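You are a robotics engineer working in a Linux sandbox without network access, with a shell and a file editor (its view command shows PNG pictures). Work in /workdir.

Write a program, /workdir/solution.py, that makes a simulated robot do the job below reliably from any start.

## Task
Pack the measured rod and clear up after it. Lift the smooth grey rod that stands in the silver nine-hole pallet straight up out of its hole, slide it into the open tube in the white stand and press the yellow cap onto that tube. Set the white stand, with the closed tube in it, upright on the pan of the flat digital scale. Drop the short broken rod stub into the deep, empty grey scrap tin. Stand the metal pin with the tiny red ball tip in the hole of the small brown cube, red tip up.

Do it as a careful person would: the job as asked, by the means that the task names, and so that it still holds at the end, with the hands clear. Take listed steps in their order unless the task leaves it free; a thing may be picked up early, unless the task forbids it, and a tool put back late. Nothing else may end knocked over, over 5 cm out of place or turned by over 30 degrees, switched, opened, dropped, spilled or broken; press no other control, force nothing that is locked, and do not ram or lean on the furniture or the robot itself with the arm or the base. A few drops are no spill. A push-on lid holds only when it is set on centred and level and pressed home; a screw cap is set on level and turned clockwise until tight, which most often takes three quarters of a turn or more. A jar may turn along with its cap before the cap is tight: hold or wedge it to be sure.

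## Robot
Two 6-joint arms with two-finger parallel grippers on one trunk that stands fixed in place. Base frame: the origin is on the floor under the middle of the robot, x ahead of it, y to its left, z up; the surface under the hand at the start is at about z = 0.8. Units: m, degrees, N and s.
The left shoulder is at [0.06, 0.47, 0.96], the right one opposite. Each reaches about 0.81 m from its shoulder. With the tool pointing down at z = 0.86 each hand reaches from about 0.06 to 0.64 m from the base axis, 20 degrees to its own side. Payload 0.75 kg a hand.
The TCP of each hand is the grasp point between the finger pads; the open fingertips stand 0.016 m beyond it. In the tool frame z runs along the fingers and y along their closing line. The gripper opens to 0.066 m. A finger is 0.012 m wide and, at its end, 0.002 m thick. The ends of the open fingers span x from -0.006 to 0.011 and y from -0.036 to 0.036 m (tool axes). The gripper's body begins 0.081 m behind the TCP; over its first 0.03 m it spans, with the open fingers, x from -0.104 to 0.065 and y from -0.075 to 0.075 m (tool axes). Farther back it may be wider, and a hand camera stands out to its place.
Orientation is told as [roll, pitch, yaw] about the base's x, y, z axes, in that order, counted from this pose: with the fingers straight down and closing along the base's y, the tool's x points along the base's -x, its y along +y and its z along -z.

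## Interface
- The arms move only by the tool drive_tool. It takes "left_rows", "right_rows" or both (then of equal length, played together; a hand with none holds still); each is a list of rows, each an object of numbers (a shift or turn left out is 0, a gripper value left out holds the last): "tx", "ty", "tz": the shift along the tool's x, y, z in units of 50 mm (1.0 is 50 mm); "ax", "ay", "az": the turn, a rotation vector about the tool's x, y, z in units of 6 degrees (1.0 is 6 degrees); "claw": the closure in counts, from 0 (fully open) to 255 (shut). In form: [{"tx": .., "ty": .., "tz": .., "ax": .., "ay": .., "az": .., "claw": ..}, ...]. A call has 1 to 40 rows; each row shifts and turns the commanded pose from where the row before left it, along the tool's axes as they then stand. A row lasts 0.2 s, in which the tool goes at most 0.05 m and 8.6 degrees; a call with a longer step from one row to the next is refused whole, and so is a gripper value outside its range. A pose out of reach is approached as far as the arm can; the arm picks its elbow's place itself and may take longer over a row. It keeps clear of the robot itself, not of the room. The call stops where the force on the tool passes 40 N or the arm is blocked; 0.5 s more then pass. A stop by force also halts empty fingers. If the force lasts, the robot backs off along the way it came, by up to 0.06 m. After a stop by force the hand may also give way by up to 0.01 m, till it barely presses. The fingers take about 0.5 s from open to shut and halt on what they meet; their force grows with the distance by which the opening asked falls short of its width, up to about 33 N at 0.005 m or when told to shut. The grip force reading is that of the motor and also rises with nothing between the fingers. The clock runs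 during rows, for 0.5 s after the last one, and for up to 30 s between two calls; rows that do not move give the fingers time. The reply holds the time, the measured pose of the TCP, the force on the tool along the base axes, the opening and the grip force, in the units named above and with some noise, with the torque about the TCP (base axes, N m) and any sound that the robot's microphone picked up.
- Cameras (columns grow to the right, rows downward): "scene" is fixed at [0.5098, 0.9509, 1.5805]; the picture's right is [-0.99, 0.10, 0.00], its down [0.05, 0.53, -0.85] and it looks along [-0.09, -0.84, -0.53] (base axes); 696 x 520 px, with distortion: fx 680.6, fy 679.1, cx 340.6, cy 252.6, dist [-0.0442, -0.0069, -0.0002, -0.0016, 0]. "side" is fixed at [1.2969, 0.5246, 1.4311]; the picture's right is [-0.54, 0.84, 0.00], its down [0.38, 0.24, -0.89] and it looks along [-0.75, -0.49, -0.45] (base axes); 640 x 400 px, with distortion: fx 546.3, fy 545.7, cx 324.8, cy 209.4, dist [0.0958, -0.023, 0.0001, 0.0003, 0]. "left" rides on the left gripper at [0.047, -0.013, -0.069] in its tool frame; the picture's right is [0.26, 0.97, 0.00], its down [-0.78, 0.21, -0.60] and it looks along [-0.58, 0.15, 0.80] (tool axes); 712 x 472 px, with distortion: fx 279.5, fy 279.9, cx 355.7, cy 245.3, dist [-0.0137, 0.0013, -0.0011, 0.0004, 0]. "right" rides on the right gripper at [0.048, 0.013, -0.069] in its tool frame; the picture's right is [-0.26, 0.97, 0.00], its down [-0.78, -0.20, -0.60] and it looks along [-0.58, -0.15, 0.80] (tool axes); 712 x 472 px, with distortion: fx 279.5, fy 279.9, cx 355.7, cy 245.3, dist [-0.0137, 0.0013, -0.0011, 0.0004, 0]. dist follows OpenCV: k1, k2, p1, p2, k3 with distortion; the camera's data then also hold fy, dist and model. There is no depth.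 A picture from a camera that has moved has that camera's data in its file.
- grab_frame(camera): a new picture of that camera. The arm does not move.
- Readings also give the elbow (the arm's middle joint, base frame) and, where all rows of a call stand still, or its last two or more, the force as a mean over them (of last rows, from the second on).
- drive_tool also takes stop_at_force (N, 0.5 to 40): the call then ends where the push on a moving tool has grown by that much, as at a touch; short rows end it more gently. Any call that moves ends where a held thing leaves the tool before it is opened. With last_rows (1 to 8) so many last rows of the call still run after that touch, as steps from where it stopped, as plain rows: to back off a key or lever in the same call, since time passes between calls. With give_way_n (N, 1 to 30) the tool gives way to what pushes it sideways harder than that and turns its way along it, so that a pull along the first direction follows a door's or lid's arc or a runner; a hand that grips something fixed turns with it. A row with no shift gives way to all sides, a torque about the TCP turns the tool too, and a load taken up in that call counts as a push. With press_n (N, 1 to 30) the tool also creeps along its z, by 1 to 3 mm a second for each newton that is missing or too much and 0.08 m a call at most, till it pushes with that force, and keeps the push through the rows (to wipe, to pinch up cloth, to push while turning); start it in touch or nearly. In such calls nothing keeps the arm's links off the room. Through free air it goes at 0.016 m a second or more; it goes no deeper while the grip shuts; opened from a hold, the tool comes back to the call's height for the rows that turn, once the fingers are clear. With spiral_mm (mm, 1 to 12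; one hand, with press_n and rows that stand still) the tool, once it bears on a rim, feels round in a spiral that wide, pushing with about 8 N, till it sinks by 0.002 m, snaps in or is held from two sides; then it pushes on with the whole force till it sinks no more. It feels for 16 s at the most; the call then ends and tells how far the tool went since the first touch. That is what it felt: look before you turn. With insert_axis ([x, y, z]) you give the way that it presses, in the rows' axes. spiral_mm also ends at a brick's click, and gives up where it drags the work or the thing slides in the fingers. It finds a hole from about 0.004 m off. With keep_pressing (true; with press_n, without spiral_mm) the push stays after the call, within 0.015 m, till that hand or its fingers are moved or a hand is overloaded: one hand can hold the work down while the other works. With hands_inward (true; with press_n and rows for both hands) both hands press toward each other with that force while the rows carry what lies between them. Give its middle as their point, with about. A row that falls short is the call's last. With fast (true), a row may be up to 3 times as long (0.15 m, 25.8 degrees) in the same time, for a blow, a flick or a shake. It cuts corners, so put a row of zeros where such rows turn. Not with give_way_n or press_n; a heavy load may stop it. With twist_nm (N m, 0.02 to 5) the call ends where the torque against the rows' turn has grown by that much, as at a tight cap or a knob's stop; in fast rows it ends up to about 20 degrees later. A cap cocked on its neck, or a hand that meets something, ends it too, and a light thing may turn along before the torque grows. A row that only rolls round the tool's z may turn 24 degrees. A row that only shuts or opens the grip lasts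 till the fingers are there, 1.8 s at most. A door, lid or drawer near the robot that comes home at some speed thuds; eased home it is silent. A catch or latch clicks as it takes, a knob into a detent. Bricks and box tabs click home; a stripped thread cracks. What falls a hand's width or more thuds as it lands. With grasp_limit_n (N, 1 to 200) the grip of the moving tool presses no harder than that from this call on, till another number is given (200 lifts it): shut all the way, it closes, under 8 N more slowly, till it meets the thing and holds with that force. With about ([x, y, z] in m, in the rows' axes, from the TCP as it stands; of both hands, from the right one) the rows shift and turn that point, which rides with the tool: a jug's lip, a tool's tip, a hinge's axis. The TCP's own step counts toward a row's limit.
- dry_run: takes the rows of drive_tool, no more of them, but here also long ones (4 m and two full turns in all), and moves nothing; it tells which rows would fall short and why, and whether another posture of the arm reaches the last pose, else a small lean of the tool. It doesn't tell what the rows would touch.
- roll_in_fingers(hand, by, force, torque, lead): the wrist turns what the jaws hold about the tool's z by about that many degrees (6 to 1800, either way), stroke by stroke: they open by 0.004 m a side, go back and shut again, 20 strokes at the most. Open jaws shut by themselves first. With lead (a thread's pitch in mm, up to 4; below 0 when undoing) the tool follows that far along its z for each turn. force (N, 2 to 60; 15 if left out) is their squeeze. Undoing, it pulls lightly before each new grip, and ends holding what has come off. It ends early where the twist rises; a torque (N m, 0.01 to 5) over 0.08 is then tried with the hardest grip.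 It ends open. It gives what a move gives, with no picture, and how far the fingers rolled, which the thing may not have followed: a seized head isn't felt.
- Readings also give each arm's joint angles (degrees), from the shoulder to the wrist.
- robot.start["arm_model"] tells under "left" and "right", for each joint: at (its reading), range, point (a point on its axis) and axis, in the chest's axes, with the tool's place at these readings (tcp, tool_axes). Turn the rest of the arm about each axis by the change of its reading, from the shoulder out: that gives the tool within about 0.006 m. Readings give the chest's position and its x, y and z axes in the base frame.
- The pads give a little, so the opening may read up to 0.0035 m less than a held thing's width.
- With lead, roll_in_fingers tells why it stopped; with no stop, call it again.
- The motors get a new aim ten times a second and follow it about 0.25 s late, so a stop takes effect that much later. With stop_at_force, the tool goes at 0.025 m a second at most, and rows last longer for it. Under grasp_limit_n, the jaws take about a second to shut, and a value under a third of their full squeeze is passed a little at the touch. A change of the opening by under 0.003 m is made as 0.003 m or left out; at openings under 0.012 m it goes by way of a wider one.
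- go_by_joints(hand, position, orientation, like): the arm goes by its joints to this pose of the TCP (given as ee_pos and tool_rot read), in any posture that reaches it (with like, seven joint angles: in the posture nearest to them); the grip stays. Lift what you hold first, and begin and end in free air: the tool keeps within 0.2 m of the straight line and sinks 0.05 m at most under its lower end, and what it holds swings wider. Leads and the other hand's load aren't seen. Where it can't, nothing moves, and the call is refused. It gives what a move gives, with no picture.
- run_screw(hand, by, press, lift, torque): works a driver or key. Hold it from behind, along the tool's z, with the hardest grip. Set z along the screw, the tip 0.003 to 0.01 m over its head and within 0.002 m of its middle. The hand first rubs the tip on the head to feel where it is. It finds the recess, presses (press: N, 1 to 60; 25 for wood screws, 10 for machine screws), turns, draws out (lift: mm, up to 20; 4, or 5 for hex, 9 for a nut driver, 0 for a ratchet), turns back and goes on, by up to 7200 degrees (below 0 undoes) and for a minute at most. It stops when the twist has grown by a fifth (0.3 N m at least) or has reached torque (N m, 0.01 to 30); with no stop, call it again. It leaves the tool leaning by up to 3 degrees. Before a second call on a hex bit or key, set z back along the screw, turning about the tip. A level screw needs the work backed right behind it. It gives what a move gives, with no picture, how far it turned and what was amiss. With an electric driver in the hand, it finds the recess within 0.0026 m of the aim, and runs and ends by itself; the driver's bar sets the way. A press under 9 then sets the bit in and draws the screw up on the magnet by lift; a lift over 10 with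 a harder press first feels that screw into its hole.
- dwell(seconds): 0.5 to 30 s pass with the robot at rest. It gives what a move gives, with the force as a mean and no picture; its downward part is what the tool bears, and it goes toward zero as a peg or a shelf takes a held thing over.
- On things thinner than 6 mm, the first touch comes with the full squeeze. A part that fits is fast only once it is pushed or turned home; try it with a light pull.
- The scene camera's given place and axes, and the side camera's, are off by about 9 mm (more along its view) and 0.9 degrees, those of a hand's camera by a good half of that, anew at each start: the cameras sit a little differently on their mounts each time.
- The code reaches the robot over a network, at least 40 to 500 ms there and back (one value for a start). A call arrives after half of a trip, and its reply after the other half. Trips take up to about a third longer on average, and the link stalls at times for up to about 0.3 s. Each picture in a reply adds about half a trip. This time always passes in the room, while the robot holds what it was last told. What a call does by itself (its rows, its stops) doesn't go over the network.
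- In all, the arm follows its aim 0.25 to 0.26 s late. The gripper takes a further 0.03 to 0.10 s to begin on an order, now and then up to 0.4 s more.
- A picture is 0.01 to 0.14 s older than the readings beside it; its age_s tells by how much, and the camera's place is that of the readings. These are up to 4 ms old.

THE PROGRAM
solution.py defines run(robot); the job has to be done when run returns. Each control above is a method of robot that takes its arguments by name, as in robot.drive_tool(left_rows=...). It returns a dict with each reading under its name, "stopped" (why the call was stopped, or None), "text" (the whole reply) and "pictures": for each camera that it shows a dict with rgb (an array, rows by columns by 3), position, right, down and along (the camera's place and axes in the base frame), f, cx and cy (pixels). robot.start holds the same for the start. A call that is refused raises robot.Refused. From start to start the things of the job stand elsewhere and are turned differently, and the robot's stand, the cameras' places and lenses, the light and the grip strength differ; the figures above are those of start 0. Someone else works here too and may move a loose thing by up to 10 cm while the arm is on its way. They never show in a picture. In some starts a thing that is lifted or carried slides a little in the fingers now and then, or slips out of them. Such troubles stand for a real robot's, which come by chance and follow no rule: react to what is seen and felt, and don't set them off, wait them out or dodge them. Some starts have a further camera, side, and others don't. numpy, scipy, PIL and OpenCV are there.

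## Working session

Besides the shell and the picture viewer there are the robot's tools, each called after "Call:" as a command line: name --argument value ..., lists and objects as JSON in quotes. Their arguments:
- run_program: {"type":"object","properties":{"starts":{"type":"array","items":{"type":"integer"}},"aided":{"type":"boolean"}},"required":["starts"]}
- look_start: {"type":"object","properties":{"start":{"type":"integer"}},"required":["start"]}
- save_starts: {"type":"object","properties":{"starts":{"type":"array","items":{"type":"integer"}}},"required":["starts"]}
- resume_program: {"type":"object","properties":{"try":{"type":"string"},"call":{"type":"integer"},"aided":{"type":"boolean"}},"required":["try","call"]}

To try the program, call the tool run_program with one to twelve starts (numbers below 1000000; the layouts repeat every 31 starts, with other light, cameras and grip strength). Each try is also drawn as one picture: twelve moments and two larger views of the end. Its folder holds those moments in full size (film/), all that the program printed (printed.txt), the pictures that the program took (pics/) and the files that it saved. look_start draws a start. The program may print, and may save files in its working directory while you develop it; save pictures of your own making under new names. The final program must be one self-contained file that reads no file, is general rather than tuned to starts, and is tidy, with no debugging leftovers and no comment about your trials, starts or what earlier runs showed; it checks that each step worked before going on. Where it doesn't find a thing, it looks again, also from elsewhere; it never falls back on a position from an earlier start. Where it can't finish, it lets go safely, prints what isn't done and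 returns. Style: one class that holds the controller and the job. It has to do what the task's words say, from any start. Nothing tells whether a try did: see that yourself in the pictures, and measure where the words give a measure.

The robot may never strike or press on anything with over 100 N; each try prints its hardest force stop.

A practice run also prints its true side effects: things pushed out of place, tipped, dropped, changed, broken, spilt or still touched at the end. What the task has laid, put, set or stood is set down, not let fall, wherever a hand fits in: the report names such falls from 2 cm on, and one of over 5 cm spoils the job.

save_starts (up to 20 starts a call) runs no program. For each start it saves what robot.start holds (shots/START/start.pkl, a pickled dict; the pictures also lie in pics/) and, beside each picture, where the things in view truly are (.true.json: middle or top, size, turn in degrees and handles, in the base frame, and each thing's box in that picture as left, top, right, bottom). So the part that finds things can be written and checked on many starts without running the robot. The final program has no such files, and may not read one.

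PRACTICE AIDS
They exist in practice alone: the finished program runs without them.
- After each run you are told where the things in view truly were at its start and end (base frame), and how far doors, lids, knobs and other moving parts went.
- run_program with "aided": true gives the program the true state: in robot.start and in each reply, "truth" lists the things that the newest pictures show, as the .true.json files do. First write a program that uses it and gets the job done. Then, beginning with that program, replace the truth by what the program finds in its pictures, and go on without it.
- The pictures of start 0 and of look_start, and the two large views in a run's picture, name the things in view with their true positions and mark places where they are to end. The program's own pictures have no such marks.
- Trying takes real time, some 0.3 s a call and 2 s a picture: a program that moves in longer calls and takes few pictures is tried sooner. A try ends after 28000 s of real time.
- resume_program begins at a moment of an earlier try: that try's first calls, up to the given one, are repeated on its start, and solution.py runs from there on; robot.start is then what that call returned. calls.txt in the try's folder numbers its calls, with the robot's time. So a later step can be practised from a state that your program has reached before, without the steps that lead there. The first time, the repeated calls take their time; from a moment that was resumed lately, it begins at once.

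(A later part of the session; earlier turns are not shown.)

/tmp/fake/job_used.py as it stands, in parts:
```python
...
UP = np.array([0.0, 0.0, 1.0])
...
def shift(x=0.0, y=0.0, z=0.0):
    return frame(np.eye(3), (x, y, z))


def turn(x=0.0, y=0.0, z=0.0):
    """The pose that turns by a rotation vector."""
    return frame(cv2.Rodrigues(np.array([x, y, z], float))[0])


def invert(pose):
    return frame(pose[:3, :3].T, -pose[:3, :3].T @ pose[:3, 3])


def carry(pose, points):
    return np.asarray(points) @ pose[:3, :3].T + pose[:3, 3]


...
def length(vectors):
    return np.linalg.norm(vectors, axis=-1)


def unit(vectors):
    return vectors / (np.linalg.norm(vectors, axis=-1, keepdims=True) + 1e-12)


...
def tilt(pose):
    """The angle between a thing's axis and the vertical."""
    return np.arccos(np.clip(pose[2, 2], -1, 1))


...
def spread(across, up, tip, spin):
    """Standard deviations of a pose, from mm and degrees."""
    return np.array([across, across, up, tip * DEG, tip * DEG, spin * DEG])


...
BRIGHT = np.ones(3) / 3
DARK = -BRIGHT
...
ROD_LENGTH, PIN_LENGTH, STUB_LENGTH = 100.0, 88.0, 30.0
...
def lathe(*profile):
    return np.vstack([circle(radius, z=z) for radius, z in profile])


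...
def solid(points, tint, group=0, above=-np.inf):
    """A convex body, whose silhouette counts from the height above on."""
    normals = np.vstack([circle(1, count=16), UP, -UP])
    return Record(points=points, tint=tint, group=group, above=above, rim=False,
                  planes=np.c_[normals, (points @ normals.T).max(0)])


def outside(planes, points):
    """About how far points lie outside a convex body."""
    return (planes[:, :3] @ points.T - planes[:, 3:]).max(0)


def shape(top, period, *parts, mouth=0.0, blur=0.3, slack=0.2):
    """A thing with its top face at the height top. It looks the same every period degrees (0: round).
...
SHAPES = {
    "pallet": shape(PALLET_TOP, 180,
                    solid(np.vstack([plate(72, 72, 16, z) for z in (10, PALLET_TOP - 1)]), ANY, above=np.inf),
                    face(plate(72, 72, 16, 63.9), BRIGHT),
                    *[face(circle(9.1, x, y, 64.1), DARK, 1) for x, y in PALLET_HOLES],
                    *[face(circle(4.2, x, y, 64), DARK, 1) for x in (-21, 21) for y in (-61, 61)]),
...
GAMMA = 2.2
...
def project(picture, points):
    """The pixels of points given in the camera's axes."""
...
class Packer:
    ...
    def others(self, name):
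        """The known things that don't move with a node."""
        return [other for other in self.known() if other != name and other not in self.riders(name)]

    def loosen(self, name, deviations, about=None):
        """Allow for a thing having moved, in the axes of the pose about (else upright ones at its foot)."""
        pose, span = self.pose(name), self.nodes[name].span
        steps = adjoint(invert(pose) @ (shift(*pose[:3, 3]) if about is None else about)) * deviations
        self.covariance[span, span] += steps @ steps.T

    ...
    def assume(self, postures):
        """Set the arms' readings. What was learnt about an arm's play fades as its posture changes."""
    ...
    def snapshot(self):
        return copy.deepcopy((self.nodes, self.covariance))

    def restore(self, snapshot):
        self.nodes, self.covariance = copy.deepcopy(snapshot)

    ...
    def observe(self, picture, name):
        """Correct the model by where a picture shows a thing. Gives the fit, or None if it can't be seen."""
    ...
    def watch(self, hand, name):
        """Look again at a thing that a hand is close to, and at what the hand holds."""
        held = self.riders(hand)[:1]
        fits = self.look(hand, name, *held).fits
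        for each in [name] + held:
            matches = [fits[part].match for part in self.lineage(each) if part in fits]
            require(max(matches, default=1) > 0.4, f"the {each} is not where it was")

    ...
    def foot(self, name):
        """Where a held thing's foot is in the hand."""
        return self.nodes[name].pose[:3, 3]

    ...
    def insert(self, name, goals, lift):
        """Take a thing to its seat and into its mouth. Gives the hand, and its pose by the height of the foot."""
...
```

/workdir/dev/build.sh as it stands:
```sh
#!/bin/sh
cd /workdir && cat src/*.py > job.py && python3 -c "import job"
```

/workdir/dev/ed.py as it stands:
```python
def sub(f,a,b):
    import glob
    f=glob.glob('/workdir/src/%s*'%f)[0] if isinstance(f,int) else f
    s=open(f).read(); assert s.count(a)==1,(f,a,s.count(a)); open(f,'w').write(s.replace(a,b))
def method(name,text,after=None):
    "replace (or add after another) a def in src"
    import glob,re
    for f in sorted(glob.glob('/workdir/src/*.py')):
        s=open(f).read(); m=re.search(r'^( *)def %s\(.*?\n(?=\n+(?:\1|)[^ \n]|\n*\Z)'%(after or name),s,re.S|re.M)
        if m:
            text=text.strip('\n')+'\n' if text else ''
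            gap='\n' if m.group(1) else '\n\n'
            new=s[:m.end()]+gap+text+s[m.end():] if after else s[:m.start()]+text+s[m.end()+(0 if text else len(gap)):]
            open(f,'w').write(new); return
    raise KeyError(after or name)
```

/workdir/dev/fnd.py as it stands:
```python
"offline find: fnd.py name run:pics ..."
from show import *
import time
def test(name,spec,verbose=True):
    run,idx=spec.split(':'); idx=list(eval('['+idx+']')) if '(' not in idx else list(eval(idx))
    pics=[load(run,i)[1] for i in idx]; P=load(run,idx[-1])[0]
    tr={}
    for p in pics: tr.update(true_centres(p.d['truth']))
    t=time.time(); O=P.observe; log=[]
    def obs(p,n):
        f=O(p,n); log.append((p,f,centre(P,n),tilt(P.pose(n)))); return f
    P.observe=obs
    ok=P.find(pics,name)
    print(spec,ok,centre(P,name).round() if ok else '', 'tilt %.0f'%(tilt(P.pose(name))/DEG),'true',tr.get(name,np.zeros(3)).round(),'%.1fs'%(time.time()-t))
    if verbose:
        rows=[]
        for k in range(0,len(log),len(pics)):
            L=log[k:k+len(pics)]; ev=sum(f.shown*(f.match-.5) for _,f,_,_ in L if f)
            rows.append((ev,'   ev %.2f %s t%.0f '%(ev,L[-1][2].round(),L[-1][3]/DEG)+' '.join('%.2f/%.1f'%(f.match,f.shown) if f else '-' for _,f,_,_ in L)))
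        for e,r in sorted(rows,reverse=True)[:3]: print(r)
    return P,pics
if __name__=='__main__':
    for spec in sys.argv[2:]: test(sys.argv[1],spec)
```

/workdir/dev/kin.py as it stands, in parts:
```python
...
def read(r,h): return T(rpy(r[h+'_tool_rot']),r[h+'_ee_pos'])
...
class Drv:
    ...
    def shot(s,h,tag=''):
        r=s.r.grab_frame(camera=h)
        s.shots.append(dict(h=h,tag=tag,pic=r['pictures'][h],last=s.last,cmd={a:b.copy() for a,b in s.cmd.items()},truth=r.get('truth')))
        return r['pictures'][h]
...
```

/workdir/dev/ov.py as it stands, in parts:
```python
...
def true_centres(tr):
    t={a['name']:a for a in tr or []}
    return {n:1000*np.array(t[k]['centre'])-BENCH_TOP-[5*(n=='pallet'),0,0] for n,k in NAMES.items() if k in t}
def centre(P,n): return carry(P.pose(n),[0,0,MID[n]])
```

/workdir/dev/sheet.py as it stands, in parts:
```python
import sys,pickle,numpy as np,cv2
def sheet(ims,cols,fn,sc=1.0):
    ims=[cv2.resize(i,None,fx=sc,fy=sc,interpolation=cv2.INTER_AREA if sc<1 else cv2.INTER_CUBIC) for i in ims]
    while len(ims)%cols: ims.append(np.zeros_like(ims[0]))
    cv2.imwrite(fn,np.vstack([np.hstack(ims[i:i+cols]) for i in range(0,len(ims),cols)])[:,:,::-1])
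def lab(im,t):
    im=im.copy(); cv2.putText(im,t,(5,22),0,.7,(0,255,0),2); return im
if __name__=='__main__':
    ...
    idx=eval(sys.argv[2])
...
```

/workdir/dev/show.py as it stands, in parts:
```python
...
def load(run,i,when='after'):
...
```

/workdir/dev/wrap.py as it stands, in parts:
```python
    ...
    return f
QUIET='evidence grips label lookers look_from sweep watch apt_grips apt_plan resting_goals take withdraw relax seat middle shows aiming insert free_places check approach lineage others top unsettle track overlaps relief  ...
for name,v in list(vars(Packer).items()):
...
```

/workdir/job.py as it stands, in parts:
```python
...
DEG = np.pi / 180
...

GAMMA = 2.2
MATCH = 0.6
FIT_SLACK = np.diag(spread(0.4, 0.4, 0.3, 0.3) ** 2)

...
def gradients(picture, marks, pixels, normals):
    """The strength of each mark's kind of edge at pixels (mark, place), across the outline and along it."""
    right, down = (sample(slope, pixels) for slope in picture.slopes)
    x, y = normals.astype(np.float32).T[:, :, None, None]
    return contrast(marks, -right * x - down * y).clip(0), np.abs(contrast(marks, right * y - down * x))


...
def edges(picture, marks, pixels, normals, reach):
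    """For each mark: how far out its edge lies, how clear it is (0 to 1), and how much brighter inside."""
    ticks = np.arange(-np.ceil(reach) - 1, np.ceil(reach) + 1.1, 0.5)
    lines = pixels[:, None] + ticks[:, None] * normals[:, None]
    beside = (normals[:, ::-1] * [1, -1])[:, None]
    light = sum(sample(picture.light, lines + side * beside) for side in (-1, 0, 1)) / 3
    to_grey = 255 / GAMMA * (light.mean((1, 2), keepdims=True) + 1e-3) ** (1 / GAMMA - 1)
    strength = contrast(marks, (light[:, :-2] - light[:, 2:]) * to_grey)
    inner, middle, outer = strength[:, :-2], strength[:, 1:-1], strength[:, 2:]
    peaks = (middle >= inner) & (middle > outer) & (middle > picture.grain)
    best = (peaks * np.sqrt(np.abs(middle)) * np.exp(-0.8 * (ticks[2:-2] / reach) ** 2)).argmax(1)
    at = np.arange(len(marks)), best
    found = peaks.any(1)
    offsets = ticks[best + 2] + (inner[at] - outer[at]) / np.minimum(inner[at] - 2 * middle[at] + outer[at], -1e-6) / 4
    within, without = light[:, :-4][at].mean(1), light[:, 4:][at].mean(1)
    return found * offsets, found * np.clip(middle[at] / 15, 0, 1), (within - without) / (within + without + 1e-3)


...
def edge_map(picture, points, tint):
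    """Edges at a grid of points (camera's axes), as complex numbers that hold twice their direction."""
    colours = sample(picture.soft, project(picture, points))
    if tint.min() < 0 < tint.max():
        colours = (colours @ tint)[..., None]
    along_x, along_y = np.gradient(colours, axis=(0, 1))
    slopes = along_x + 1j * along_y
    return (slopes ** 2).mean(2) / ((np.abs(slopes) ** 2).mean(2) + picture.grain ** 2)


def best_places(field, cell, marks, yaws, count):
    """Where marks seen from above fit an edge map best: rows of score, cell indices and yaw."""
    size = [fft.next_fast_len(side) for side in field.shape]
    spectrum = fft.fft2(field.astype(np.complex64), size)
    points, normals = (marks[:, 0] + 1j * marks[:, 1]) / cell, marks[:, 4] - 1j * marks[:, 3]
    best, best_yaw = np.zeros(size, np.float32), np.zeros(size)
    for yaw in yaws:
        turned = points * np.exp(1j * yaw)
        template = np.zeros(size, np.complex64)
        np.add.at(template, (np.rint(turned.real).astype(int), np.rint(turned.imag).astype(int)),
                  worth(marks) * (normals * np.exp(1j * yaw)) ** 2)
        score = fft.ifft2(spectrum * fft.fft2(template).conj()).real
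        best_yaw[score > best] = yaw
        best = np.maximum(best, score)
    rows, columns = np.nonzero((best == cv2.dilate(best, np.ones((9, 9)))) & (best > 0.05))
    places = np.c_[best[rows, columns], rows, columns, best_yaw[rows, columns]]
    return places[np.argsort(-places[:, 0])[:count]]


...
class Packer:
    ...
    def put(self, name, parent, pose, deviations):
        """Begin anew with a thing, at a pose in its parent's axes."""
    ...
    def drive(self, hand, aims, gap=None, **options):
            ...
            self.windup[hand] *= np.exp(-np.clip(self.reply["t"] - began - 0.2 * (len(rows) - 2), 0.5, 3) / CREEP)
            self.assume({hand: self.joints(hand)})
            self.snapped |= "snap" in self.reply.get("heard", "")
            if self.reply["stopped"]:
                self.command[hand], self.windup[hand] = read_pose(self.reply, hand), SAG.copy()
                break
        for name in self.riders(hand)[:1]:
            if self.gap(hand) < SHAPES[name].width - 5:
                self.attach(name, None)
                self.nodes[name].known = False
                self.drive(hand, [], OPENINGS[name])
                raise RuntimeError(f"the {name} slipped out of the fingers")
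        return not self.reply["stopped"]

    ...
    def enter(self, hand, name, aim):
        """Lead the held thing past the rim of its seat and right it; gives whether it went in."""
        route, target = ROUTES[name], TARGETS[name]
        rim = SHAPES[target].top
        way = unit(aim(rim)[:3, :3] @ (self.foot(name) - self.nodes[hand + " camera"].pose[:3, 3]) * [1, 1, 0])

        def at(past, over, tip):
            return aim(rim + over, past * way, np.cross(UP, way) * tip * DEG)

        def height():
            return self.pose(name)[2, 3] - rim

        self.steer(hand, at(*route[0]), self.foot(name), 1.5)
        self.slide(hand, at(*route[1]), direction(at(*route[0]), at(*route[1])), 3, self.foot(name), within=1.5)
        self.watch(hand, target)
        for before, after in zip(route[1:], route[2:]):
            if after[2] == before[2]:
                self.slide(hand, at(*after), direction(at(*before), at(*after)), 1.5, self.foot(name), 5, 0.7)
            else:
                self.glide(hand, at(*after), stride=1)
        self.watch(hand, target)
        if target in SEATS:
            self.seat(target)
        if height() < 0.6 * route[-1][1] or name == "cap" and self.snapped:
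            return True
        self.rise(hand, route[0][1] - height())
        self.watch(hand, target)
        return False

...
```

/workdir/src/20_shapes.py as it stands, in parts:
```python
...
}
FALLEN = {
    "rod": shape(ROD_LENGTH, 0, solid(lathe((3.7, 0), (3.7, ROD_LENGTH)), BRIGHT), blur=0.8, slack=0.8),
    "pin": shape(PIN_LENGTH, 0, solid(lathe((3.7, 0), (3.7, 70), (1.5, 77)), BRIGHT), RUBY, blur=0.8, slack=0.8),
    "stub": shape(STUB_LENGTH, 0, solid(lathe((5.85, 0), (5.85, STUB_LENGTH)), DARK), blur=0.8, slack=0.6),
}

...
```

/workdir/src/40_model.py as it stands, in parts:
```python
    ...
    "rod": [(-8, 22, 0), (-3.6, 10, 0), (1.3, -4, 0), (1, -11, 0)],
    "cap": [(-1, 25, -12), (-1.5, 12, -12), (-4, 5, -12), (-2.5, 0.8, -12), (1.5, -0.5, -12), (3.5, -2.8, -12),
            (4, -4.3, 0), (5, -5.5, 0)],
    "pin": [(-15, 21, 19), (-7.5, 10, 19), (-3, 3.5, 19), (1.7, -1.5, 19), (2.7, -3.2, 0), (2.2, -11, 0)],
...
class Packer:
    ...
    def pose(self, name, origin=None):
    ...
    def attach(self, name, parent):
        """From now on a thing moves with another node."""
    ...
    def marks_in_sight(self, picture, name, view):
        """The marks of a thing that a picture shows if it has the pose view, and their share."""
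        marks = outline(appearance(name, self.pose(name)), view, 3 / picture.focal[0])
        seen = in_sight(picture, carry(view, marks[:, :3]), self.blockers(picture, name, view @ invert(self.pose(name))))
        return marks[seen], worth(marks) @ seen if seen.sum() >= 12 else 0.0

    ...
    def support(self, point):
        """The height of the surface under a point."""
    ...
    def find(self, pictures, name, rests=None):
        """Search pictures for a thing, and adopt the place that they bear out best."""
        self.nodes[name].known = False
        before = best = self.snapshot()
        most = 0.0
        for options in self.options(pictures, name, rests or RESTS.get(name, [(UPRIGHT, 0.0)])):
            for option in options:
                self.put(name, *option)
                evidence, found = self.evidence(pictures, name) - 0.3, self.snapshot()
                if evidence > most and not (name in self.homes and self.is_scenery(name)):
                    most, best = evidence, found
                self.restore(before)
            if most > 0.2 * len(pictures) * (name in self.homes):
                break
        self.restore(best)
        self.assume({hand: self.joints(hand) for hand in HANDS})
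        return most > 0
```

View /workdir/dev/m0.png

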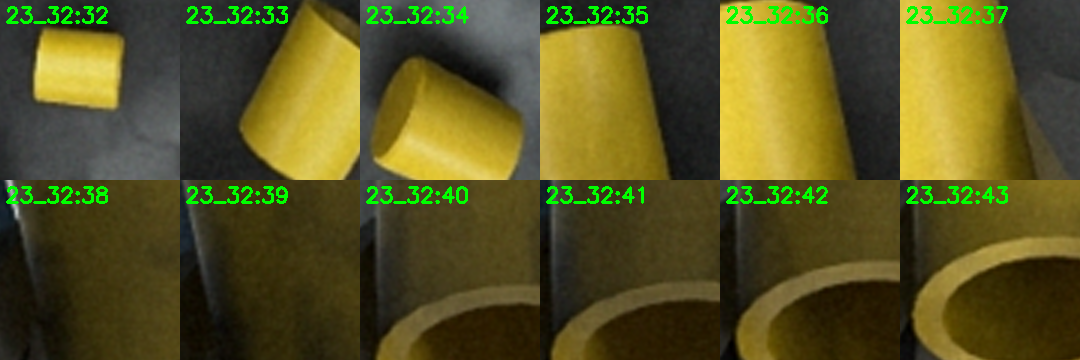

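```bash
cd /workdir/dev; cat > /tmp/e7.py <<'EOF'
import sys; sys.path.insert(0,'/workdir/dev')
from ed import *
method('develop','''
def soft(rgb):
    return cv2.GaussianBlur(rgb.astype(np.float32), (0, 0), 1.1)


def slope_right(rgb):
    return cv2.Sobel(soft(rgb), cv2.CV_32F, 1, 0, scale=1 / 8)


def slope_down(rgb):
    return cv2.Sobel(soft(rgb), cv2.CV_32F, 0, 1, scale=1 / 8)


def linear_light(rgb):
    return cv2.GaussianBlur(cv2.LUT(rgb, LINEAR), (0, 0), 0.6)


def develop(shot):
    """A picture with its grain and its lens."""
    rgb = np.ascontiguousarray(shot["rgb"], np.uint8)
    return Record(rgb=rgb, grain=1.5 + 3 * np.median(np.abs(slope_right(rgb))), size=np.array(rgb.shape[1::-1]),
                  focal=np.array([shot["f"], shot["fy"]]), centre=np.array([shot["cx"], shot["cy"]]),
                  distortion=shot["dist"][:4])
''')
sub(30,'GAMMA = 2.2\n','GAMMA = 2.2\nLINEAR = np.linspace(0, 1, 256, dtype=np.float32) ** GAMMA\n')
method('sample','''
def sample(picture, layer, pixels):
    """A layer (a filter) of a picture at a table of pixels; only the part around them is worked out."""
    flat = np.clip(pixels.reshape(-1, 2), 0, picture.size - 1).astype(np.float32)
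    left, top, width, height = cv2.boundingRect(flat)
    corner = np.maximum([left - 6, top - 6], 0)
    part = layer(picture.rgb[corner[1]:top + height + 7, corner[0]:left + width + 7])
    return cv2.remap(part, (flat - corner.astype(np.float32)).reshape(pixels.shape), None, cv2.INTER_LINEAR)
''')
sub(30,'(sample(slope, pixels) for slope in picture.slopes)','(sample(picture, slope, pixels) for slope in (slope_right, slope_down))')
sub(30,'sample(picture.light, lines','sample(picture, linear_light, lines')
sub(30,'sample(picture.soft, project','sample(picture, soft, project')
# looks
sub(20,'''FALLEN = {''','''# A polished thing that lies on the dark bench mirrors it in its flanks, and seems slimmer.
FALLEN = {''')
sub(20,'solid(lathe((5.85, 0), (5.85, STUB_LENGTH)), DARK), blur=0.8, slack=0.6),\n}','solid(lathe((4.4, 1), (4.4, STUB_LENGTH - 1)), BRIGHT), blur=0.8, slack=0.8),\n}\nSCRAPPED = shape(STUB_LENGTH, 0, solid(lathe((5.85, 0), (5.85, STUB_LENGTH)), DARK), blur=0.8, slack=0.6)')
method('appearance','')
method('x','''
    def appearance(self, name, pose):
        """The shape that a thing shows at a pose."""
        if name in FALLEN and abs(pose[2, 2]) < 0.7 and self.nodes[name].parent is None:
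            if self.support(carry(pose, UP * SHAPES[name].top / 2)) == 0:
                return FALLEN[name]
            if name == "stub":
                return SCRAPPED
        return SHAPES[name]
''',after='blockers')
s=open('/workdir/src/40_model.py').read(); s=s.replace('(appearance(','(self.appearance(').replace(' appearance(name',' self.appearance(name'); open('/workdir/src/40_model.py','w').write(s)
sub(40,'''        self.nodes[name].known = False
        before = best''','''        self.attach(name, None)
        self.nodes[name].known = False
        before = best''')
sub(40,'''[(-1, 25, -12), (-1.5, 12, -12), (-4, 5, -12), (-2.5, 0.8, -12), (1.5, -0.5, -12), (3.5, -2.8, -12),
            (4, -4.3, 0), (5, -5.5, 0)]''','''[(-1, 25, -16), (-1.5, 12, -16), (-4.5, 6, -16), (-2.5, 1, -16), (1.5, -0.8, -16), (2.5, -1.5, -9),
            (4, -3.3, -9), (4.5, -4.2, 0), (5, -5.5, 0)]''')
sub(60,'''self.foot(name), within=1.5)
        self.watch(hand, target)
        for before, after in zip(route[1:], route[2:]):
''','''self.foot(name), 10, 1.5)
        self.watch(hand, target)
        for before, after in zip(route[1:], route[2:]):
            if height() > before[1] + 5.5:
                break
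''')
EOF
python3 /tmp/e7.py; ./build.sh; sed -i "s/^QUIET='/QUIET='appearance is_scenery /" wrap.py; ./py fnd.py stub "23_21:range(59,63)" "23_23:range(112,116)" "23_25:range(56,60)" "23_26:range(56,60)" | cut -c1-150;  ./py fnd.py rod "18_0:range(37,49)" | cut -c1-150
```

```text
23_21:range(59,63) True [340.  26.   6.] tilt 90 true [341.  30.   6.] 0.7s
   ev 1.72 [340.  26.   6.] t90 0.78/1.0 1.00/1.0 0.94/1.0 1.00/1.0
   ev -0.06 [388. 288.   6.] t90 - 0.44/1.0 - -
   ev -0.07 [419. 282.  15.] t0 - 0.43/1.0 - -
23_23:range(112,116) True [464. -22.   6.] tilt 90 true [470. -19.   6.] 0.6s
   ev 1.00 [464. -22.   6.] t90 0.75/1.0 1.00/0.9 - 0.88/0.9
   ev 0.10 [576.   4.   6.] t90 - - - 0.67/0.6
   ev 0.00 [689.  16.   6.] t90 - - - -
23_25:range(56,60) True [322. 138.   6.] tilt 90 true [333. 130.   6.] 0.6s
   ev 1.16 [322. 138.   6.] t90 0.83/1.0 0.94/1.0 0.88/1.0 -
   ev 0.00 [588.   4.  15.] t0 0.50/0.8 - - -
   ev -0.10 [302. 322.   6.] t90 - 0.37/0.8 - -
23_26:range(56,60) True [426.  33.   6.] tilt 90 true [423.  39.   6.] 0.7s
   ev 1.00 [426.  33.   6.] t90 0.65/1.0 0.78/1.0 0.79/1.0 0.78/1.0
   ev -0.05 [440. 311.   6.] t90 - 0.45/1.0 0.50/1.0 -
   ev -0.13 [462. 316.   6.] t90 - 0.44/1.0 0.43/1.0 -
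18_0:range(37,49) True [ 517. -132.    5.] tilt 90 true [ 514. -125.    5.] 1.7s
   ev 1.64 [ 517. -132.    5.] t90 0.84/1.0 0.72/0.4 - 0.88/1.0 - 0.79/0.6 - 0.72/1.0 0.62/1.0 0.80/1.0 - -
   ev 0.68 [ 544. -126.    5.] t90 0.70/0.8 - - 0.66/0.9 - 0.63/0.7 - 0.59/0.8 0.51/0.8 0.77/0.8 - -
   ev -0.16 [531. -64.   5.] t90 - 0.50/1.0 0.43/0.9 - - - - - 0.85/0.4 - 0.27/0.7 0.43/1.0
```

```bash
cd /workdir/dev; cat > /tmp/e8.py <<'EOF'
import sys; sys.path.insert(0,'/workdir/dev')
from ed import *
method('x','''
def streaks(picture):
    """The straight edges of a picture, each as the rays to its two ends in the camera's axes."""
    lines = cv2.createLineSegmentDetector().detect(cv2.cvtColor(picture.rgb, cv2.COLOR_RGB2GRAY))[0]
    ends = np.reshape([] if lines is None else lines, (-1, 2, 2))
    ends = ends[length(ends[:, 1] - ends[:, 0]) > 35]
    rays = np.tile(UP, (len(ends), 2, 1))
    for _ in range(4):
        rays[..., :2] += (ends - project(picture, rays)) / picture.focal
    return rays


def meet(eye, rays, other_eye, other_rays):
    """Pair the streaks of two pictures; gives the ends of those lines in space that both may show."""
    def cast(origin, ways, onto, spans):
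        normals = np.cross(spans[:, 0], spans[:, 1])
        depths = (normals @ (onto - origin)) / (ways @ normals.T + 1e-9)
        return origin + depths.transpose(0, 2, 1)[..., None] * ways[:, None]

    ours, theirs = cast(eye, rays, other_eye, other_rays), cast(other_eye, other_rays, eye, rays).swapaxes(0, 1)
    sizes = [length(ends[..., 1, :] - ends[..., 0, :]) for ends in (ours, theirs)]
    return ours[length(ours.mean(2) - theirs.mean(2)) + np.abs(sizes[0] - sizes[1]) / 2 < 25]
''',after='best_places')
method('x','''
    def slants(self, pictures, name, around):
        """Poses near a point at which a slender thing may lean on others: where many streaks of the pictures meet."""
        views = []
        for picture in pictures[:7]:
            self.assume(picture.joints)
            camera = self.pose(picture.camera)
            views.append((camera[:3, 3], streaks(picture) @ camera[:3, :3].T))
        ends = np.vstack([np.zeros((0, 2, 3))] + [meet(*one, *other) for one, other in itertools.permutations(views, 2)])
        middles, spans, size = ends.mean(1), ends[:, 1] - ends[:, 0], SHAPES[name].top
        apt = (length(middles - around) < 200) & (np.abs(length(spans) / size - 0.8) < 0.25) & (np.abs(ends[..., 2].min(1) - 35) < 40)
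        for other in self.others(name):
            apt &= outside(SHAPES[other].solids[0].planes, carry(invert(self.pose(other)), middles)) > 3
        middles, axes, poses = middles[apt], unit(spans[apt]), []
        alike = (length(np.cross(middles[:, None] - middles, axes)) < 7) & (np.abs(axes @ axes.T) > 0.997)
        while alike.any() and len(poses) < 16:
            best = alike.sum(0).argmax()
            group = alike[:, best].copy()
            alike[group] = alike[:, group] = False
            axis = unit(np.sign(axes[group] @ axes[best]) @ axes[group])
            for x, y, z in (axis, -axis):
                poses.append(shift(*middles[group].mean(0)) @ turn(z=np.arctan2(y, x)) @ turn(y=np.arccos(z)) @ shift(z=-size / 2))
        return poses
''',after='guesses')
EOF
python3 /tmp/e8.py; ./build.sh; for r in 28 30; do grep -A6 -m1 "SETBACK the rod slipped" ../runs/023_start$r/log.txt | grep -m1 PIC | cut -c1-20; done;  for r in 21 23 25 26; do grep -A6 "SETBACK the pin slipped" ../runs/023_start$r/log.txt | grep  PIC | cut -c1-14 | tr '\n' ' '; done; echo
cat > t.py <<'EOF'
from show import *
import time
for name,run,a in [('rod','19_16',22),('rod','23_29',22),('rod','18_0',37),('rod','23_28',23),('rod','23_30',22),('pin','18_9',73)]:
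    pics=[load(run,i)[1] for i in range(a,a+4)]; P=load(run,a+3)[0]; tr={}
    for p in pics: tr.update(true_centres(p.d['truth']))
    g=tr[name]+centre(P,'pallet')-tr['pallet']; P.nodes[name].known=False; t=time.time(); S=P.slants(pics,name,g+[30,30,40]); print(run,'true',g.round(),'%.1fs'%(time.time()-t)); b=P.snapshot()
    for k,s in enumerate(S[::2]):
        P.put(name,None,s,np.zeros(6)); P.loosen(name,spread(4,10,2.5,1),s@shift(z=50)); c=centre(P,name)
        F=[P.observe(p,name) for p in pics]; ev=sum(f.shown*(f.match-.5) for f in F if f)
        if ev>0 or length(c-g)<20: print('   ',k,c.round(),'t%.0f'%(tilt(s)/DEG),'ev %.2f'%ev,*['%.2f'%f.match if f else '-' for f in F],centre(P,name).round(),'t%.0f'%(tilt(P.pose(name))/DEG))
        P.restore(b)
EOF
./py t.py
```

```text
 69   PIC 22 r palle
 68   PIC 22 r palle
513   PIC 94 r 515   PIC 95 r 548   PIC 105  550   PIC 106  624   PIC 150  626   PIC 151  488   PIC 91 r 490   PIC 92 r 496   PIC 97 r 498   PIC 98 r 
19_16 true [ 562. -399.   43.] 0.1s
    0 [ 490. -315.   75.] t89 ev 0.36 0.40 0.75 0.62 0.68 [ 474. -319.   54.] t90
    1 [ 535. -252.   16.] t90 ev 0.17 0.50 0.60 - 0.83 [ 543. -245.    9.] t91
23_29 true [ 424. -272.   74.] 0.1s
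    0 [ 427. -270.   77.] t101 ev 0.27 0.80 0.32 0.49 0.77 [ 426. -271.   74.] t101
    1 [ 437. -266.   69.] t94 ev 0.05 0.59 0.40 0.60 0.47 [ 424. -273.   71.] t94
    4 [ 535. -119.   35.] t90 ev 0.04 0.44 0.67 - - [ 517. -123.   32.] t90
    5 [ 502. -334.   45.] t90 ev 0.25 0.58 0.68 - 0.71 [ 500. -308.   51.] t83
18_0 true [ 515. -132.    5.] 0.1s
    0 [ 496. -161.   51.] t95 ev 0.10 0.29 0.56 0.84 0.50 [ 489. -160.   45.] t94
    5 [ 499. -134.   21.] t103 ev 0.27 0.55 0.33 0.88 0.70 [ 508. -139.   15.] t100
    7 [ 485. -111.   33.] t90 ev 0.21 0.55 0.45 0.68 0.60 [504. -99.  39.] t90
23_28 true [ 536. -348.   50.] 0.1s
23_30 true [ 611. -373.    5.] 0.1s
    5 [ 614. -382.   -2.] t90 ev 0.57 1.00 - 0.78 0.53 [ 613. -371.    6.] t89
    6 [ 485. -228.   56.] t90 ev 0.05 0.43 0.46 - 0.73 [ 493. -232.   54.] t90
    7 [ 481. -234.   66.] t89 ev 0.24 0.59 0.48 0.60 0.77 [ 496. -233.   57.] t90
18_9 true [ 364. -112.    5.] 0.1s
    0 [ 360. -104.    5.] t91 ev -0.42 0.28 0.54 0.24 0.52 [ 360. -104.    5.] t91
    1 [ 357. -108.   19.] t92 ev -0.48 0.30 0.50 0.23 0.45 [ 357. -108.   19.] t92
```

```bash
cd /workdir; ls; ls dev src; wc -l src/*
```

```text
__pycache__
dev
job.py
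pics
runs
shots
solution.py
src
start0
dev:
__pycache__
acc.py
ba.py
build.sh
capt.py
capx.py
crop.py
drops.py
ed.py
err.py
fake.py
fine.py
fit1.py
fit1.txt
fitplay.py
fk
fnd.py
fric.py
fric2.py
fric3.py
fric4.py
grips.py
hand.py
held.py
ih2.py
inhand.py
jl.py
keys.pkl
kin.py
l2.py
land.py
lay.py
layouts.py
lg
m0.png
m1.png
ov.py
pal.py
pics.py
py
sheet.py
show.py
slips.py
sv.py
sw.py
sw2.py
sw3.py
sw4.py
t.py
t1.py
t2.py
tq.py
tr.py
trials
troubles.py
vis.py
vis_gamma.py
wrap.py
z.py

src:
10_base.py
20_shapes.py
30_vision.py
40_model.py
50_move.py
60_job.py
90_run.py
  186 src/10_base.py
  156 src/20_shapes.py
  249 src/30_vision.py
  392 src/40_model.py
  334 src/50_move.py
  384 src/60_job.py
    4 src/90_run.py
 1705 total
```

```bash
cd /workdir; cat src/10_base.py src/20_shapes.py
```

```text
"""Pack the measured rod and clear up after it.

The program keeps one model of the bench: a tree of poses (arm bases, joint offsets, hands, cameras
and things) with a common covariance. Every picture of a hand camera corrects that model, by fitting
the outlines of the things to the edges in the picture. So the arms are calibrated while the things
are found, and what a hand holds is measured in the fingers before it is put anywhere.

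Lengths are in mm, with z counted from the bench top. Angles are in radians unless marked DEG.
"""
import copy
import itertools
from types import SimpleNamespace as Record

import cv2
import numpy as np
from scipy import fft
from scipy.spatial import ConvexHull, KDTree
from scipy.spatial.transform import Rotation

DEG = np.pi / 180
HANDS = ("right", "left")
BENCH_TOP = np.array([0.0, 0.0, 800.0])
UP = np.array([0.0, 0.0, 1.0])


def first(entry):
    return entry[0]


def require(condition, setback):
    if not condition:
        raise RuntimeError(setback)


# ---------------------------------------------------------------- poses

def frame(rotation, position=(0, 0, 0)):
    pose = np.eye(4)
    pose[:3, :3], pose[:3, 3] = rotation, position
    return pose


def shift(x=0.0, y=0.0, z=0.0):
    return frame(np.eye(3), (x, y, z))


def turn(x=0.0, y=0.0, z=0.0):
    """The pose that turns by a rotation vector."""
    return frame(cv2.Rodrigues(np.array([x, y, z], float))[0])


def invert(pose):
    return frame(pose[:3, :3].T, -pose[:3, :3].T @ pose[:3, 3])


def carry(pose, points):
    return np.asarray(points) @ pose[:3, :3].T + pose[:3, 3]


def to_step(pose):
    """A pose as six numbers: its shift and its rotation vector."""
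    return np.concatenate([pose[:3, 3], Rotation.from_matrix(pose[:3, :3]).as_rotvec()])


def from_step(step):
    return shift(*step[:3]) @ turn(*step[3:])


def adjoint(pose):
    """Takes a small step in a pose's own axes to the same step in its parent's axes."""
    result = np.zeros((6, 6))
    result[:3, :3] = result[3:, 3:] = pose[:3, :3]
    result[:3, 3:] = np.cross(pose[:3, 3], pose[:3, :3].T).T
    return result


def length(vectors):
    return np.linalg.norm(vectors, axis=-1)


def unit(vectors):
    return vectors / (np.linalg.norm(vectors, axis=-1, keepdims=True) + 1e-12)


def direction(start, end):
    return unit((end - start)[:3, 3])


def tilt(pose):
    """The angle between a thing's axis and the vertical."""
    return np.arccos(np.clip(pose[2, 2], -1, 1))


def lies(pose):
    return abs(pose[2, 2]) < 0.3


def pointing(heading, lean):
    """A hand that points down, with its fingers swung out by lean toward heading."""
    return turn(z=heading) @ turn(y=np.pi - lean)


def spread(across, up, tip, spin):
    """Standard deviations of a pose, from mm and degrees."""
    return np.array([across, across, up, tip * DEG, tip * DEG, spin * DEG])


def grid(*ticks):
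    """All combinations of the ticks, as rows."""
    return np.stack(np.meshgrid(*ticks, indexing="ij"), -1).reshape(-1, len(ticks))


# ---------------------------------------------------------------- arms

JOINT_AXES = np.eye(3)[[2, 1, 1, 2, 1, 2]]
JOINT_LOW = np.array([-120, -60, 38, -110, 14, -168]) * DEG
JOINT_HIGH = np.array([120, 68, 150, 110, 116, 168]) * DEG


def read_pose(reply, hand):
    rotation = Rotation.from_euler("xyz", reply[hand + "_tool_rot"], degrees=True).as_matrix()
    return frame(rotation, 1000 * np.array(reply[hand + "_ee_pos"]) - BENCH_TOP) @ turn(y=np.pi)


def read_camera(shot):
    axes = np.array([shot["right"], shot["down"], shot["along"]]).T
    return frame(Rotation.from_matrix(axes).as_matrix(), 1000 * np.array(shot["position"]) - BENCH_TOP)


def read_links(start, hand):
    """The shifts that lead to each of an arm's six joints, and from the last one to the TCP."""
    model = start["arm_model"][hand]
    shoulder, elbow, wrist = 1000 * np.array(model["point"])[[1, 3, 5]]
    swing = np.array(model["axis"][0]) * model["at"][0] * DEG
    links = np.zeros((7, 3))
    links[0] = shoulder + 1000 * np.array(start["chest position"]) - BENCH_TOP
    links[2] = (elbow - shoulder) @ (turn(*swing) @ turn(y=model["at"][1] * DEG))[:3, :3] * [1, 0, 1]
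    links[3, 2] = length(wrist - elbow)
    links[6, 2] = length(1000 * np.array(model["tcp"]) - wrist)
    return links


def forward(links, joints):
    """The pose of the TCP, and the step that each joint gives it."""
    pose, steps = np.eye(4), []
    for link, axis, angle in zip(links, JOINT_AXES, joints):
        pose = pose @ shift(*link) @ turn(*axis * angle)
        steps.append(adjoint(pose)[:, 3:] @ axis)
    return pose @ shift(*links[6]), np.array(steps).T


def backward(links, pose, least_bend=0.0):
    """The joint angles for a pose of the TCP; the arm is stretched toward one out of reach."""
    x, y, z = pose[:3, 3] - links[6, 2] * pose[:3, 2] - links[0]
    upper, fore, crank = length(links[2]), links[3, 2], np.arctan2(links[2, 0], links[2, 2])
    stretch = (x * x + y * y + z * z - upper ** 2 - fore ** 2) / (2 * upper * fore)
    bend = np.arccos(np.clip(stretch, -1, np.cos(least_bend)))
    waist, elbow = np.arctan2(y, x), bend + crank
    shoulder = np.arctan2(np.hypot(x, y), z) - np.arctan2(fore * np.sin(bend), upper + fore * np.cos(bend)) - crank
    wrist = turn(y=-shoulder - elbow) @ turn(z=-waist) @ pose
    return np.array([waist, shoulder, elbow, np.arctan2(wrist[1, 2], wrist[0, 2]), tilt(wrist),
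                     np.arctan2(wrist[2, 1], -wrist[2, 0])])


def paced(postures):
    """A path of postures, slowed down where the arm is stretched: its friction reads as a large force there."""
    path = []
    for last, joints in zip(postures, postures[1:]):
        pace = max((min(last[2], joints[2]) - 38 * DEG) / 7, 1 * DEG)
        path += list(np.linspace(last, joints, 2 + int(abs(joints[2] - last[2]) / pace))[1:])
    return path


def strain(joints):
    """How awkward a posture is; infinite outside the joints' working range."""
    room = np.minimum(joints - JOINT_LOW, JOINT_HIGH - joints)
    if room.min() < 0:
        return np.inf
    return 3 * np.exp(-room / (8 * DEG)).sum() + joints[3] ** 2 + 0.1 * joints[5] ** 2


def clumsiness(joints):
    """The same for fine work, which a stretched arm does badly."""
    return strain(joints) + (max(0, 85 - joints[2] / DEG) / 18) ** 2


# ---------------------------------------------------------------- shapes

# A tint weighs red, green and blue so that the inside of an outline comes out above its outside.
ANY = np.zeros(3)
BRIGHT = np.ones(3) / 3
DARK = -BRIGHT
YELLOW = np.array([0.5, 0.5, -1.0])
BROWN = np.array([1.0, 0.0, -1.0])
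RED = np.array([1.0, -0.6, -0.4])

PALLET_TOP, PALLET_HOLE_FLOOR, PALLET_PITCH = 64.0, 44.0, 42.0
PALLET_HOLES = [(PALLET_PITCH * i, PALLET_PITCH * j) for i in (-1, 0, 1) for j in (-1, 0, 1)]
STAND_TOP, TUBE_TOP, TUBE_FLOOR = 40.0, 94.2, 9.5
CUBE_TOP, CUBE_FLOOR = 40.0, 8.0
SCALE_TOP, TIN_TOP, TIN_FLOOR = 18.0, 75.5, 4.0
ROD_LENGTH, PIN_LENGTH, STUB_LENGTH = 100.0, 88.0, 30.0
CAP_HEIGHT, CAP_HOME = 28.2, 87.0
PAN = shift(18, 0, SCALE_TOP)


def circle(radius, x=0.0, y=0.0, z=0.0, count=48):
    angles = np.arange(count) * 2 * np.pi / count
    return np.c_[x + radius * np.cos(angles), y + radius * np.sin(angles), np.full(count, z)]


def plate(half_x, half_y, radius, z):
    """A rectangle with round corners."""
    arc = circle(radius, z=z, count=24)
    corners = [(1, 1), (-1, 1), (-1, -1), (1, -1)]
    return np.vstack([np.roll(arc, -6 * i, 0)[:7] + [x * (half_x - radius), y * (half_y - radius), 0]
                      for i, (x, y) in enumerate(corners)])


def block(half_x, half_y, height, radius):
    """A box with round edges."""
    angles = np.linspace(0, 1.5, 5)
    return np.vstack([plate(half_x - inset, half_y - inset, radius - inset, z)
                      for inset, rise in zip(radius * (1 - np.cos(angles)), radius * (1 - np.sin(angles)))
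                      for z in (rise, height - rise)])


def lathe(*profile):
    return np.vstack([circle(radius, z=z) for radius, z in profile])


def face(points, tint, group=0, rim=False, facing=1):
    """A flat outline that faces along the thing's z or against it; of a rim, only the near side counts.

    Each group of outlines weighs alike in a match.
    """
    return Record(points=points, tint=tint, group=group, above=-np.inf, planes=None, rim=rim, facing=facing)


def solid(points, tint, group=0, above=-np.inf):
    """A convex body, whose silhouette counts from the height above on."""
    normals = np.vstack([circle(1, count=16), UP, -UP])
    return Record(points=points, tint=tint, group=group, above=above, rim=False,
                  planes=np.c_[normals, (points @ normals.T).max(0)])


def outside(planes, points):
    """About how far points lie outside a convex body."""
    return (planes[:, :3] @ points.T - planes[:, 3:]).max(0)


def shape(top, period, *parts, mouth=0.0, blur=0.3, slack=0.2):
    """A thing with its top face at the height top. It looks the same every period degrees (0: round).

    Its edges are seen within blur pixels and slack mm; polished metal mirrors its surroundings and needs more.
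    """
    skin = []
    solids = [part for part in parts if part.planes is not None]
    for part in solids:
        ticks = [np.linspace(low, high, 2 * int((high - low) / 14) + 3)
                 for low, high in zip(part.points.min(0), part.points.max(0))]
        points = grid(*ticks)
        skin.append(points[(np.abs(outside(part.planes, points) + 1) < 2.5) & (length(points[:, :2]) >= mouth)])
    mouths = [solid(lathe((mouth, top - 1), (mouth, top)), ANY)] if mouth else []
    return Record(top=top, period=period, parts=parts, solids=solids, skin=np.vstack(skin), mouths=mouths,
                  blur=blur, slack=slack, width=np.ptp(solids[0].points[:, 1]))


RUBY = solid(lathe(*[(2.8 * np.sin(a), 85.5 - 2.8 * np.cos(a)) for a in np.linspace(0.05, 3.1, 11)]), RED, 1)
SHAPES = {
    "pallet": shape(PALLET_TOP, 180,
                    solid(np.vstack([plate(72, 72, 16, z) for z in (10, PALLET_TOP - 1)]), ANY, above=np.inf),
                    face(plate(72, 72, 16, 63.9), BRIGHT),
                    *[face(circle(9.1, x, y, 64.1), DARK, 1) for x, y in PALLET_HOLES],
                    *[face(circle(4.2, x, y, 64), DARK, 1) for x in (-21, 21) for y in (-61, 61)]),
    "scale": shape(SCALE_TOP, 360,
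                   solid(np.vstack([plate(109, 84, 19, z) for z in (4, SCALE_TOP - 1)]), ANY, above=np.inf),
                   face(plate(109.1, 84.15, 19, 17.3), BRIGHT),
                   face(circle(9.5, -86.4, -55, 19.1), DARK, 1)),
    "stand": shape(STAND_TOP, 180,
                   solid(block(70, 19.85, STAND_TOP, 2.8), BRIGHT, above=8),
                   *[face(circle(10.5, x, 0, STAND_TOP), DARK, 1) for x in (-50, 50)]),
    "cube": shape(CUBE_TOP, 90,
                  solid(block(19.75, 19.75, CUBE_TOP, 2.75), BROWN, above=8),
                  face(circle(5.95, z=CUBE_TOP), DARK, 1)),
    "tin": shape(TIN_TOP, 0,
                 solid(lathe((39.8, 0), (42.1, TIN_TOP)), ANY),
                 face(circle(40.1, z=TIN_TOP), DARK, 1), mouth=38),
    "cap": shape(CAP_HEIGHT, 0,
                 solid(lathe((12.35, 0), (12.35, CAP_HEIGHT - 1), (11.35, CAP_HEIGHT)), YELLOW),
                 face(circle(11.35, z=CAP_HEIGHT), ANY, 1, rim=True),
                 face(circle(9.7), DARK, 1, facing=-1)),
    "tube": shape(TUBE_TOP, 0,
                  solid(lathe((9.5, STAND_TOP), (9.5, TUBE_TOP)), ANY, above=45),
                  face(circle(6.55, z=TUBE_TOP), DARK, 1)),
    "rod": shape(ROD_LENGTH, 0,
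                 solid(lathe((5, 0), (5, ROD_LENGTH)), ANY),
                 face(circle(5, z=ROD_LENGTH), BRIGHT, 1, rim=True), blur=0.8),
    "pin": shape(PIN_LENGTH, 0, solid(lathe((5, 0), (5, 70), (1.5, 77)), ANY), RUBY, blur=0.8),
    "stub": shape(STUB_LENGTH, 0,
                  solid(lathe((5.85, 0), (5.85, STUB_LENGTH)), ANY),
                  face(circle(5.85, z=STUB_LENGTH), ANY, 1), blur=0.5),
}
# A polished thing that lies on the dark bench mirrors it in its flanks, and seems slimmer.
FALLEN = {
    "rod": shape(ROD_LENGTH, 0, solid(lathe((3.7, 0), (3.7, ROD_LENGTH)), BRIGHT), blur=0.8, slack=0.8),
    "pin": shape(PIN_LENGTH, 0, solid(lathe((3.7, 0), (3.7, 70), (1.5, 77)), BRIGHT), RUBY, blur=0.8, slack=0.8),
    "stub": shape(STUB_LENGTH, 0, solid(lathe((4.4, 1), (4.4, STUB_LENGTH - 1)), BRIGHT), blur=0.8, slack=0.8),
}
SCRAPPED = shape(STUB_LENGTH, 0, solid(lathe((5.85, 0), (5.85, STUB_LENGTH)), DARK), blur=0.8, slack=0.6)


def resting(name, rest, floor):
    """The pose of a thing on a level, with its middle over the origin; rest turns it onto the side that is down."""
    lowest = min(carry(rest, SHAPES[name].solids[0].points)[:, 2].min(), 0)
    return shift(-rest[0, 2] * SHAPES[name].top / 2, 0, floor - lowest) @ rest


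def hull(*sections):
    """A convex body through rectangles (z, x from, x to, y from, y to)."""
    corners = np.array([(x, y, z) for z, *sides in sections for x in sides[:2] for y in sides[2:]], float)
    return Record(points=corners, planes=np.unique(ConvexHull(corners).equations.round(6), axis=0) * [1, 1, 1, -1])


def carry_planes(pose, planes):
    normals = planes[:, :3] @ pose[:3, :3].T
    return np.c_[normals, planes[:, 3] + normals @ pose[:3, 3]]


FINGER = [hull((16, -4, 8.5, 0, 3), (-33, -14, 20, 2, 21)),
          hull((-33, -14, 20, 2, 21), (-45, -20, 31, 3, 25), (-60, -25, 33, 3, 28), (-81, -25, 33, 3, 28))]
PALM = [hull((-81, -104, 65, -75, 75), (-140, -104, 65, -75, 75), (-220, -45, 45, -45, 45)),
        hull((-66, 38, 62, -30, 30), (-81, 33, 65, -30, 30))]


def fingers(gap):
    """The bodies of both fingers in the tool's axes."""
    sides = [np.diag([1, side, 1, 1]) @ shift(y=gap / 2) for side in (1, -1)]
    return [Record(points=carry(side, body.points), planes=carry_planes(side, body.planes))
            for side in sides for body in FINGER]
```

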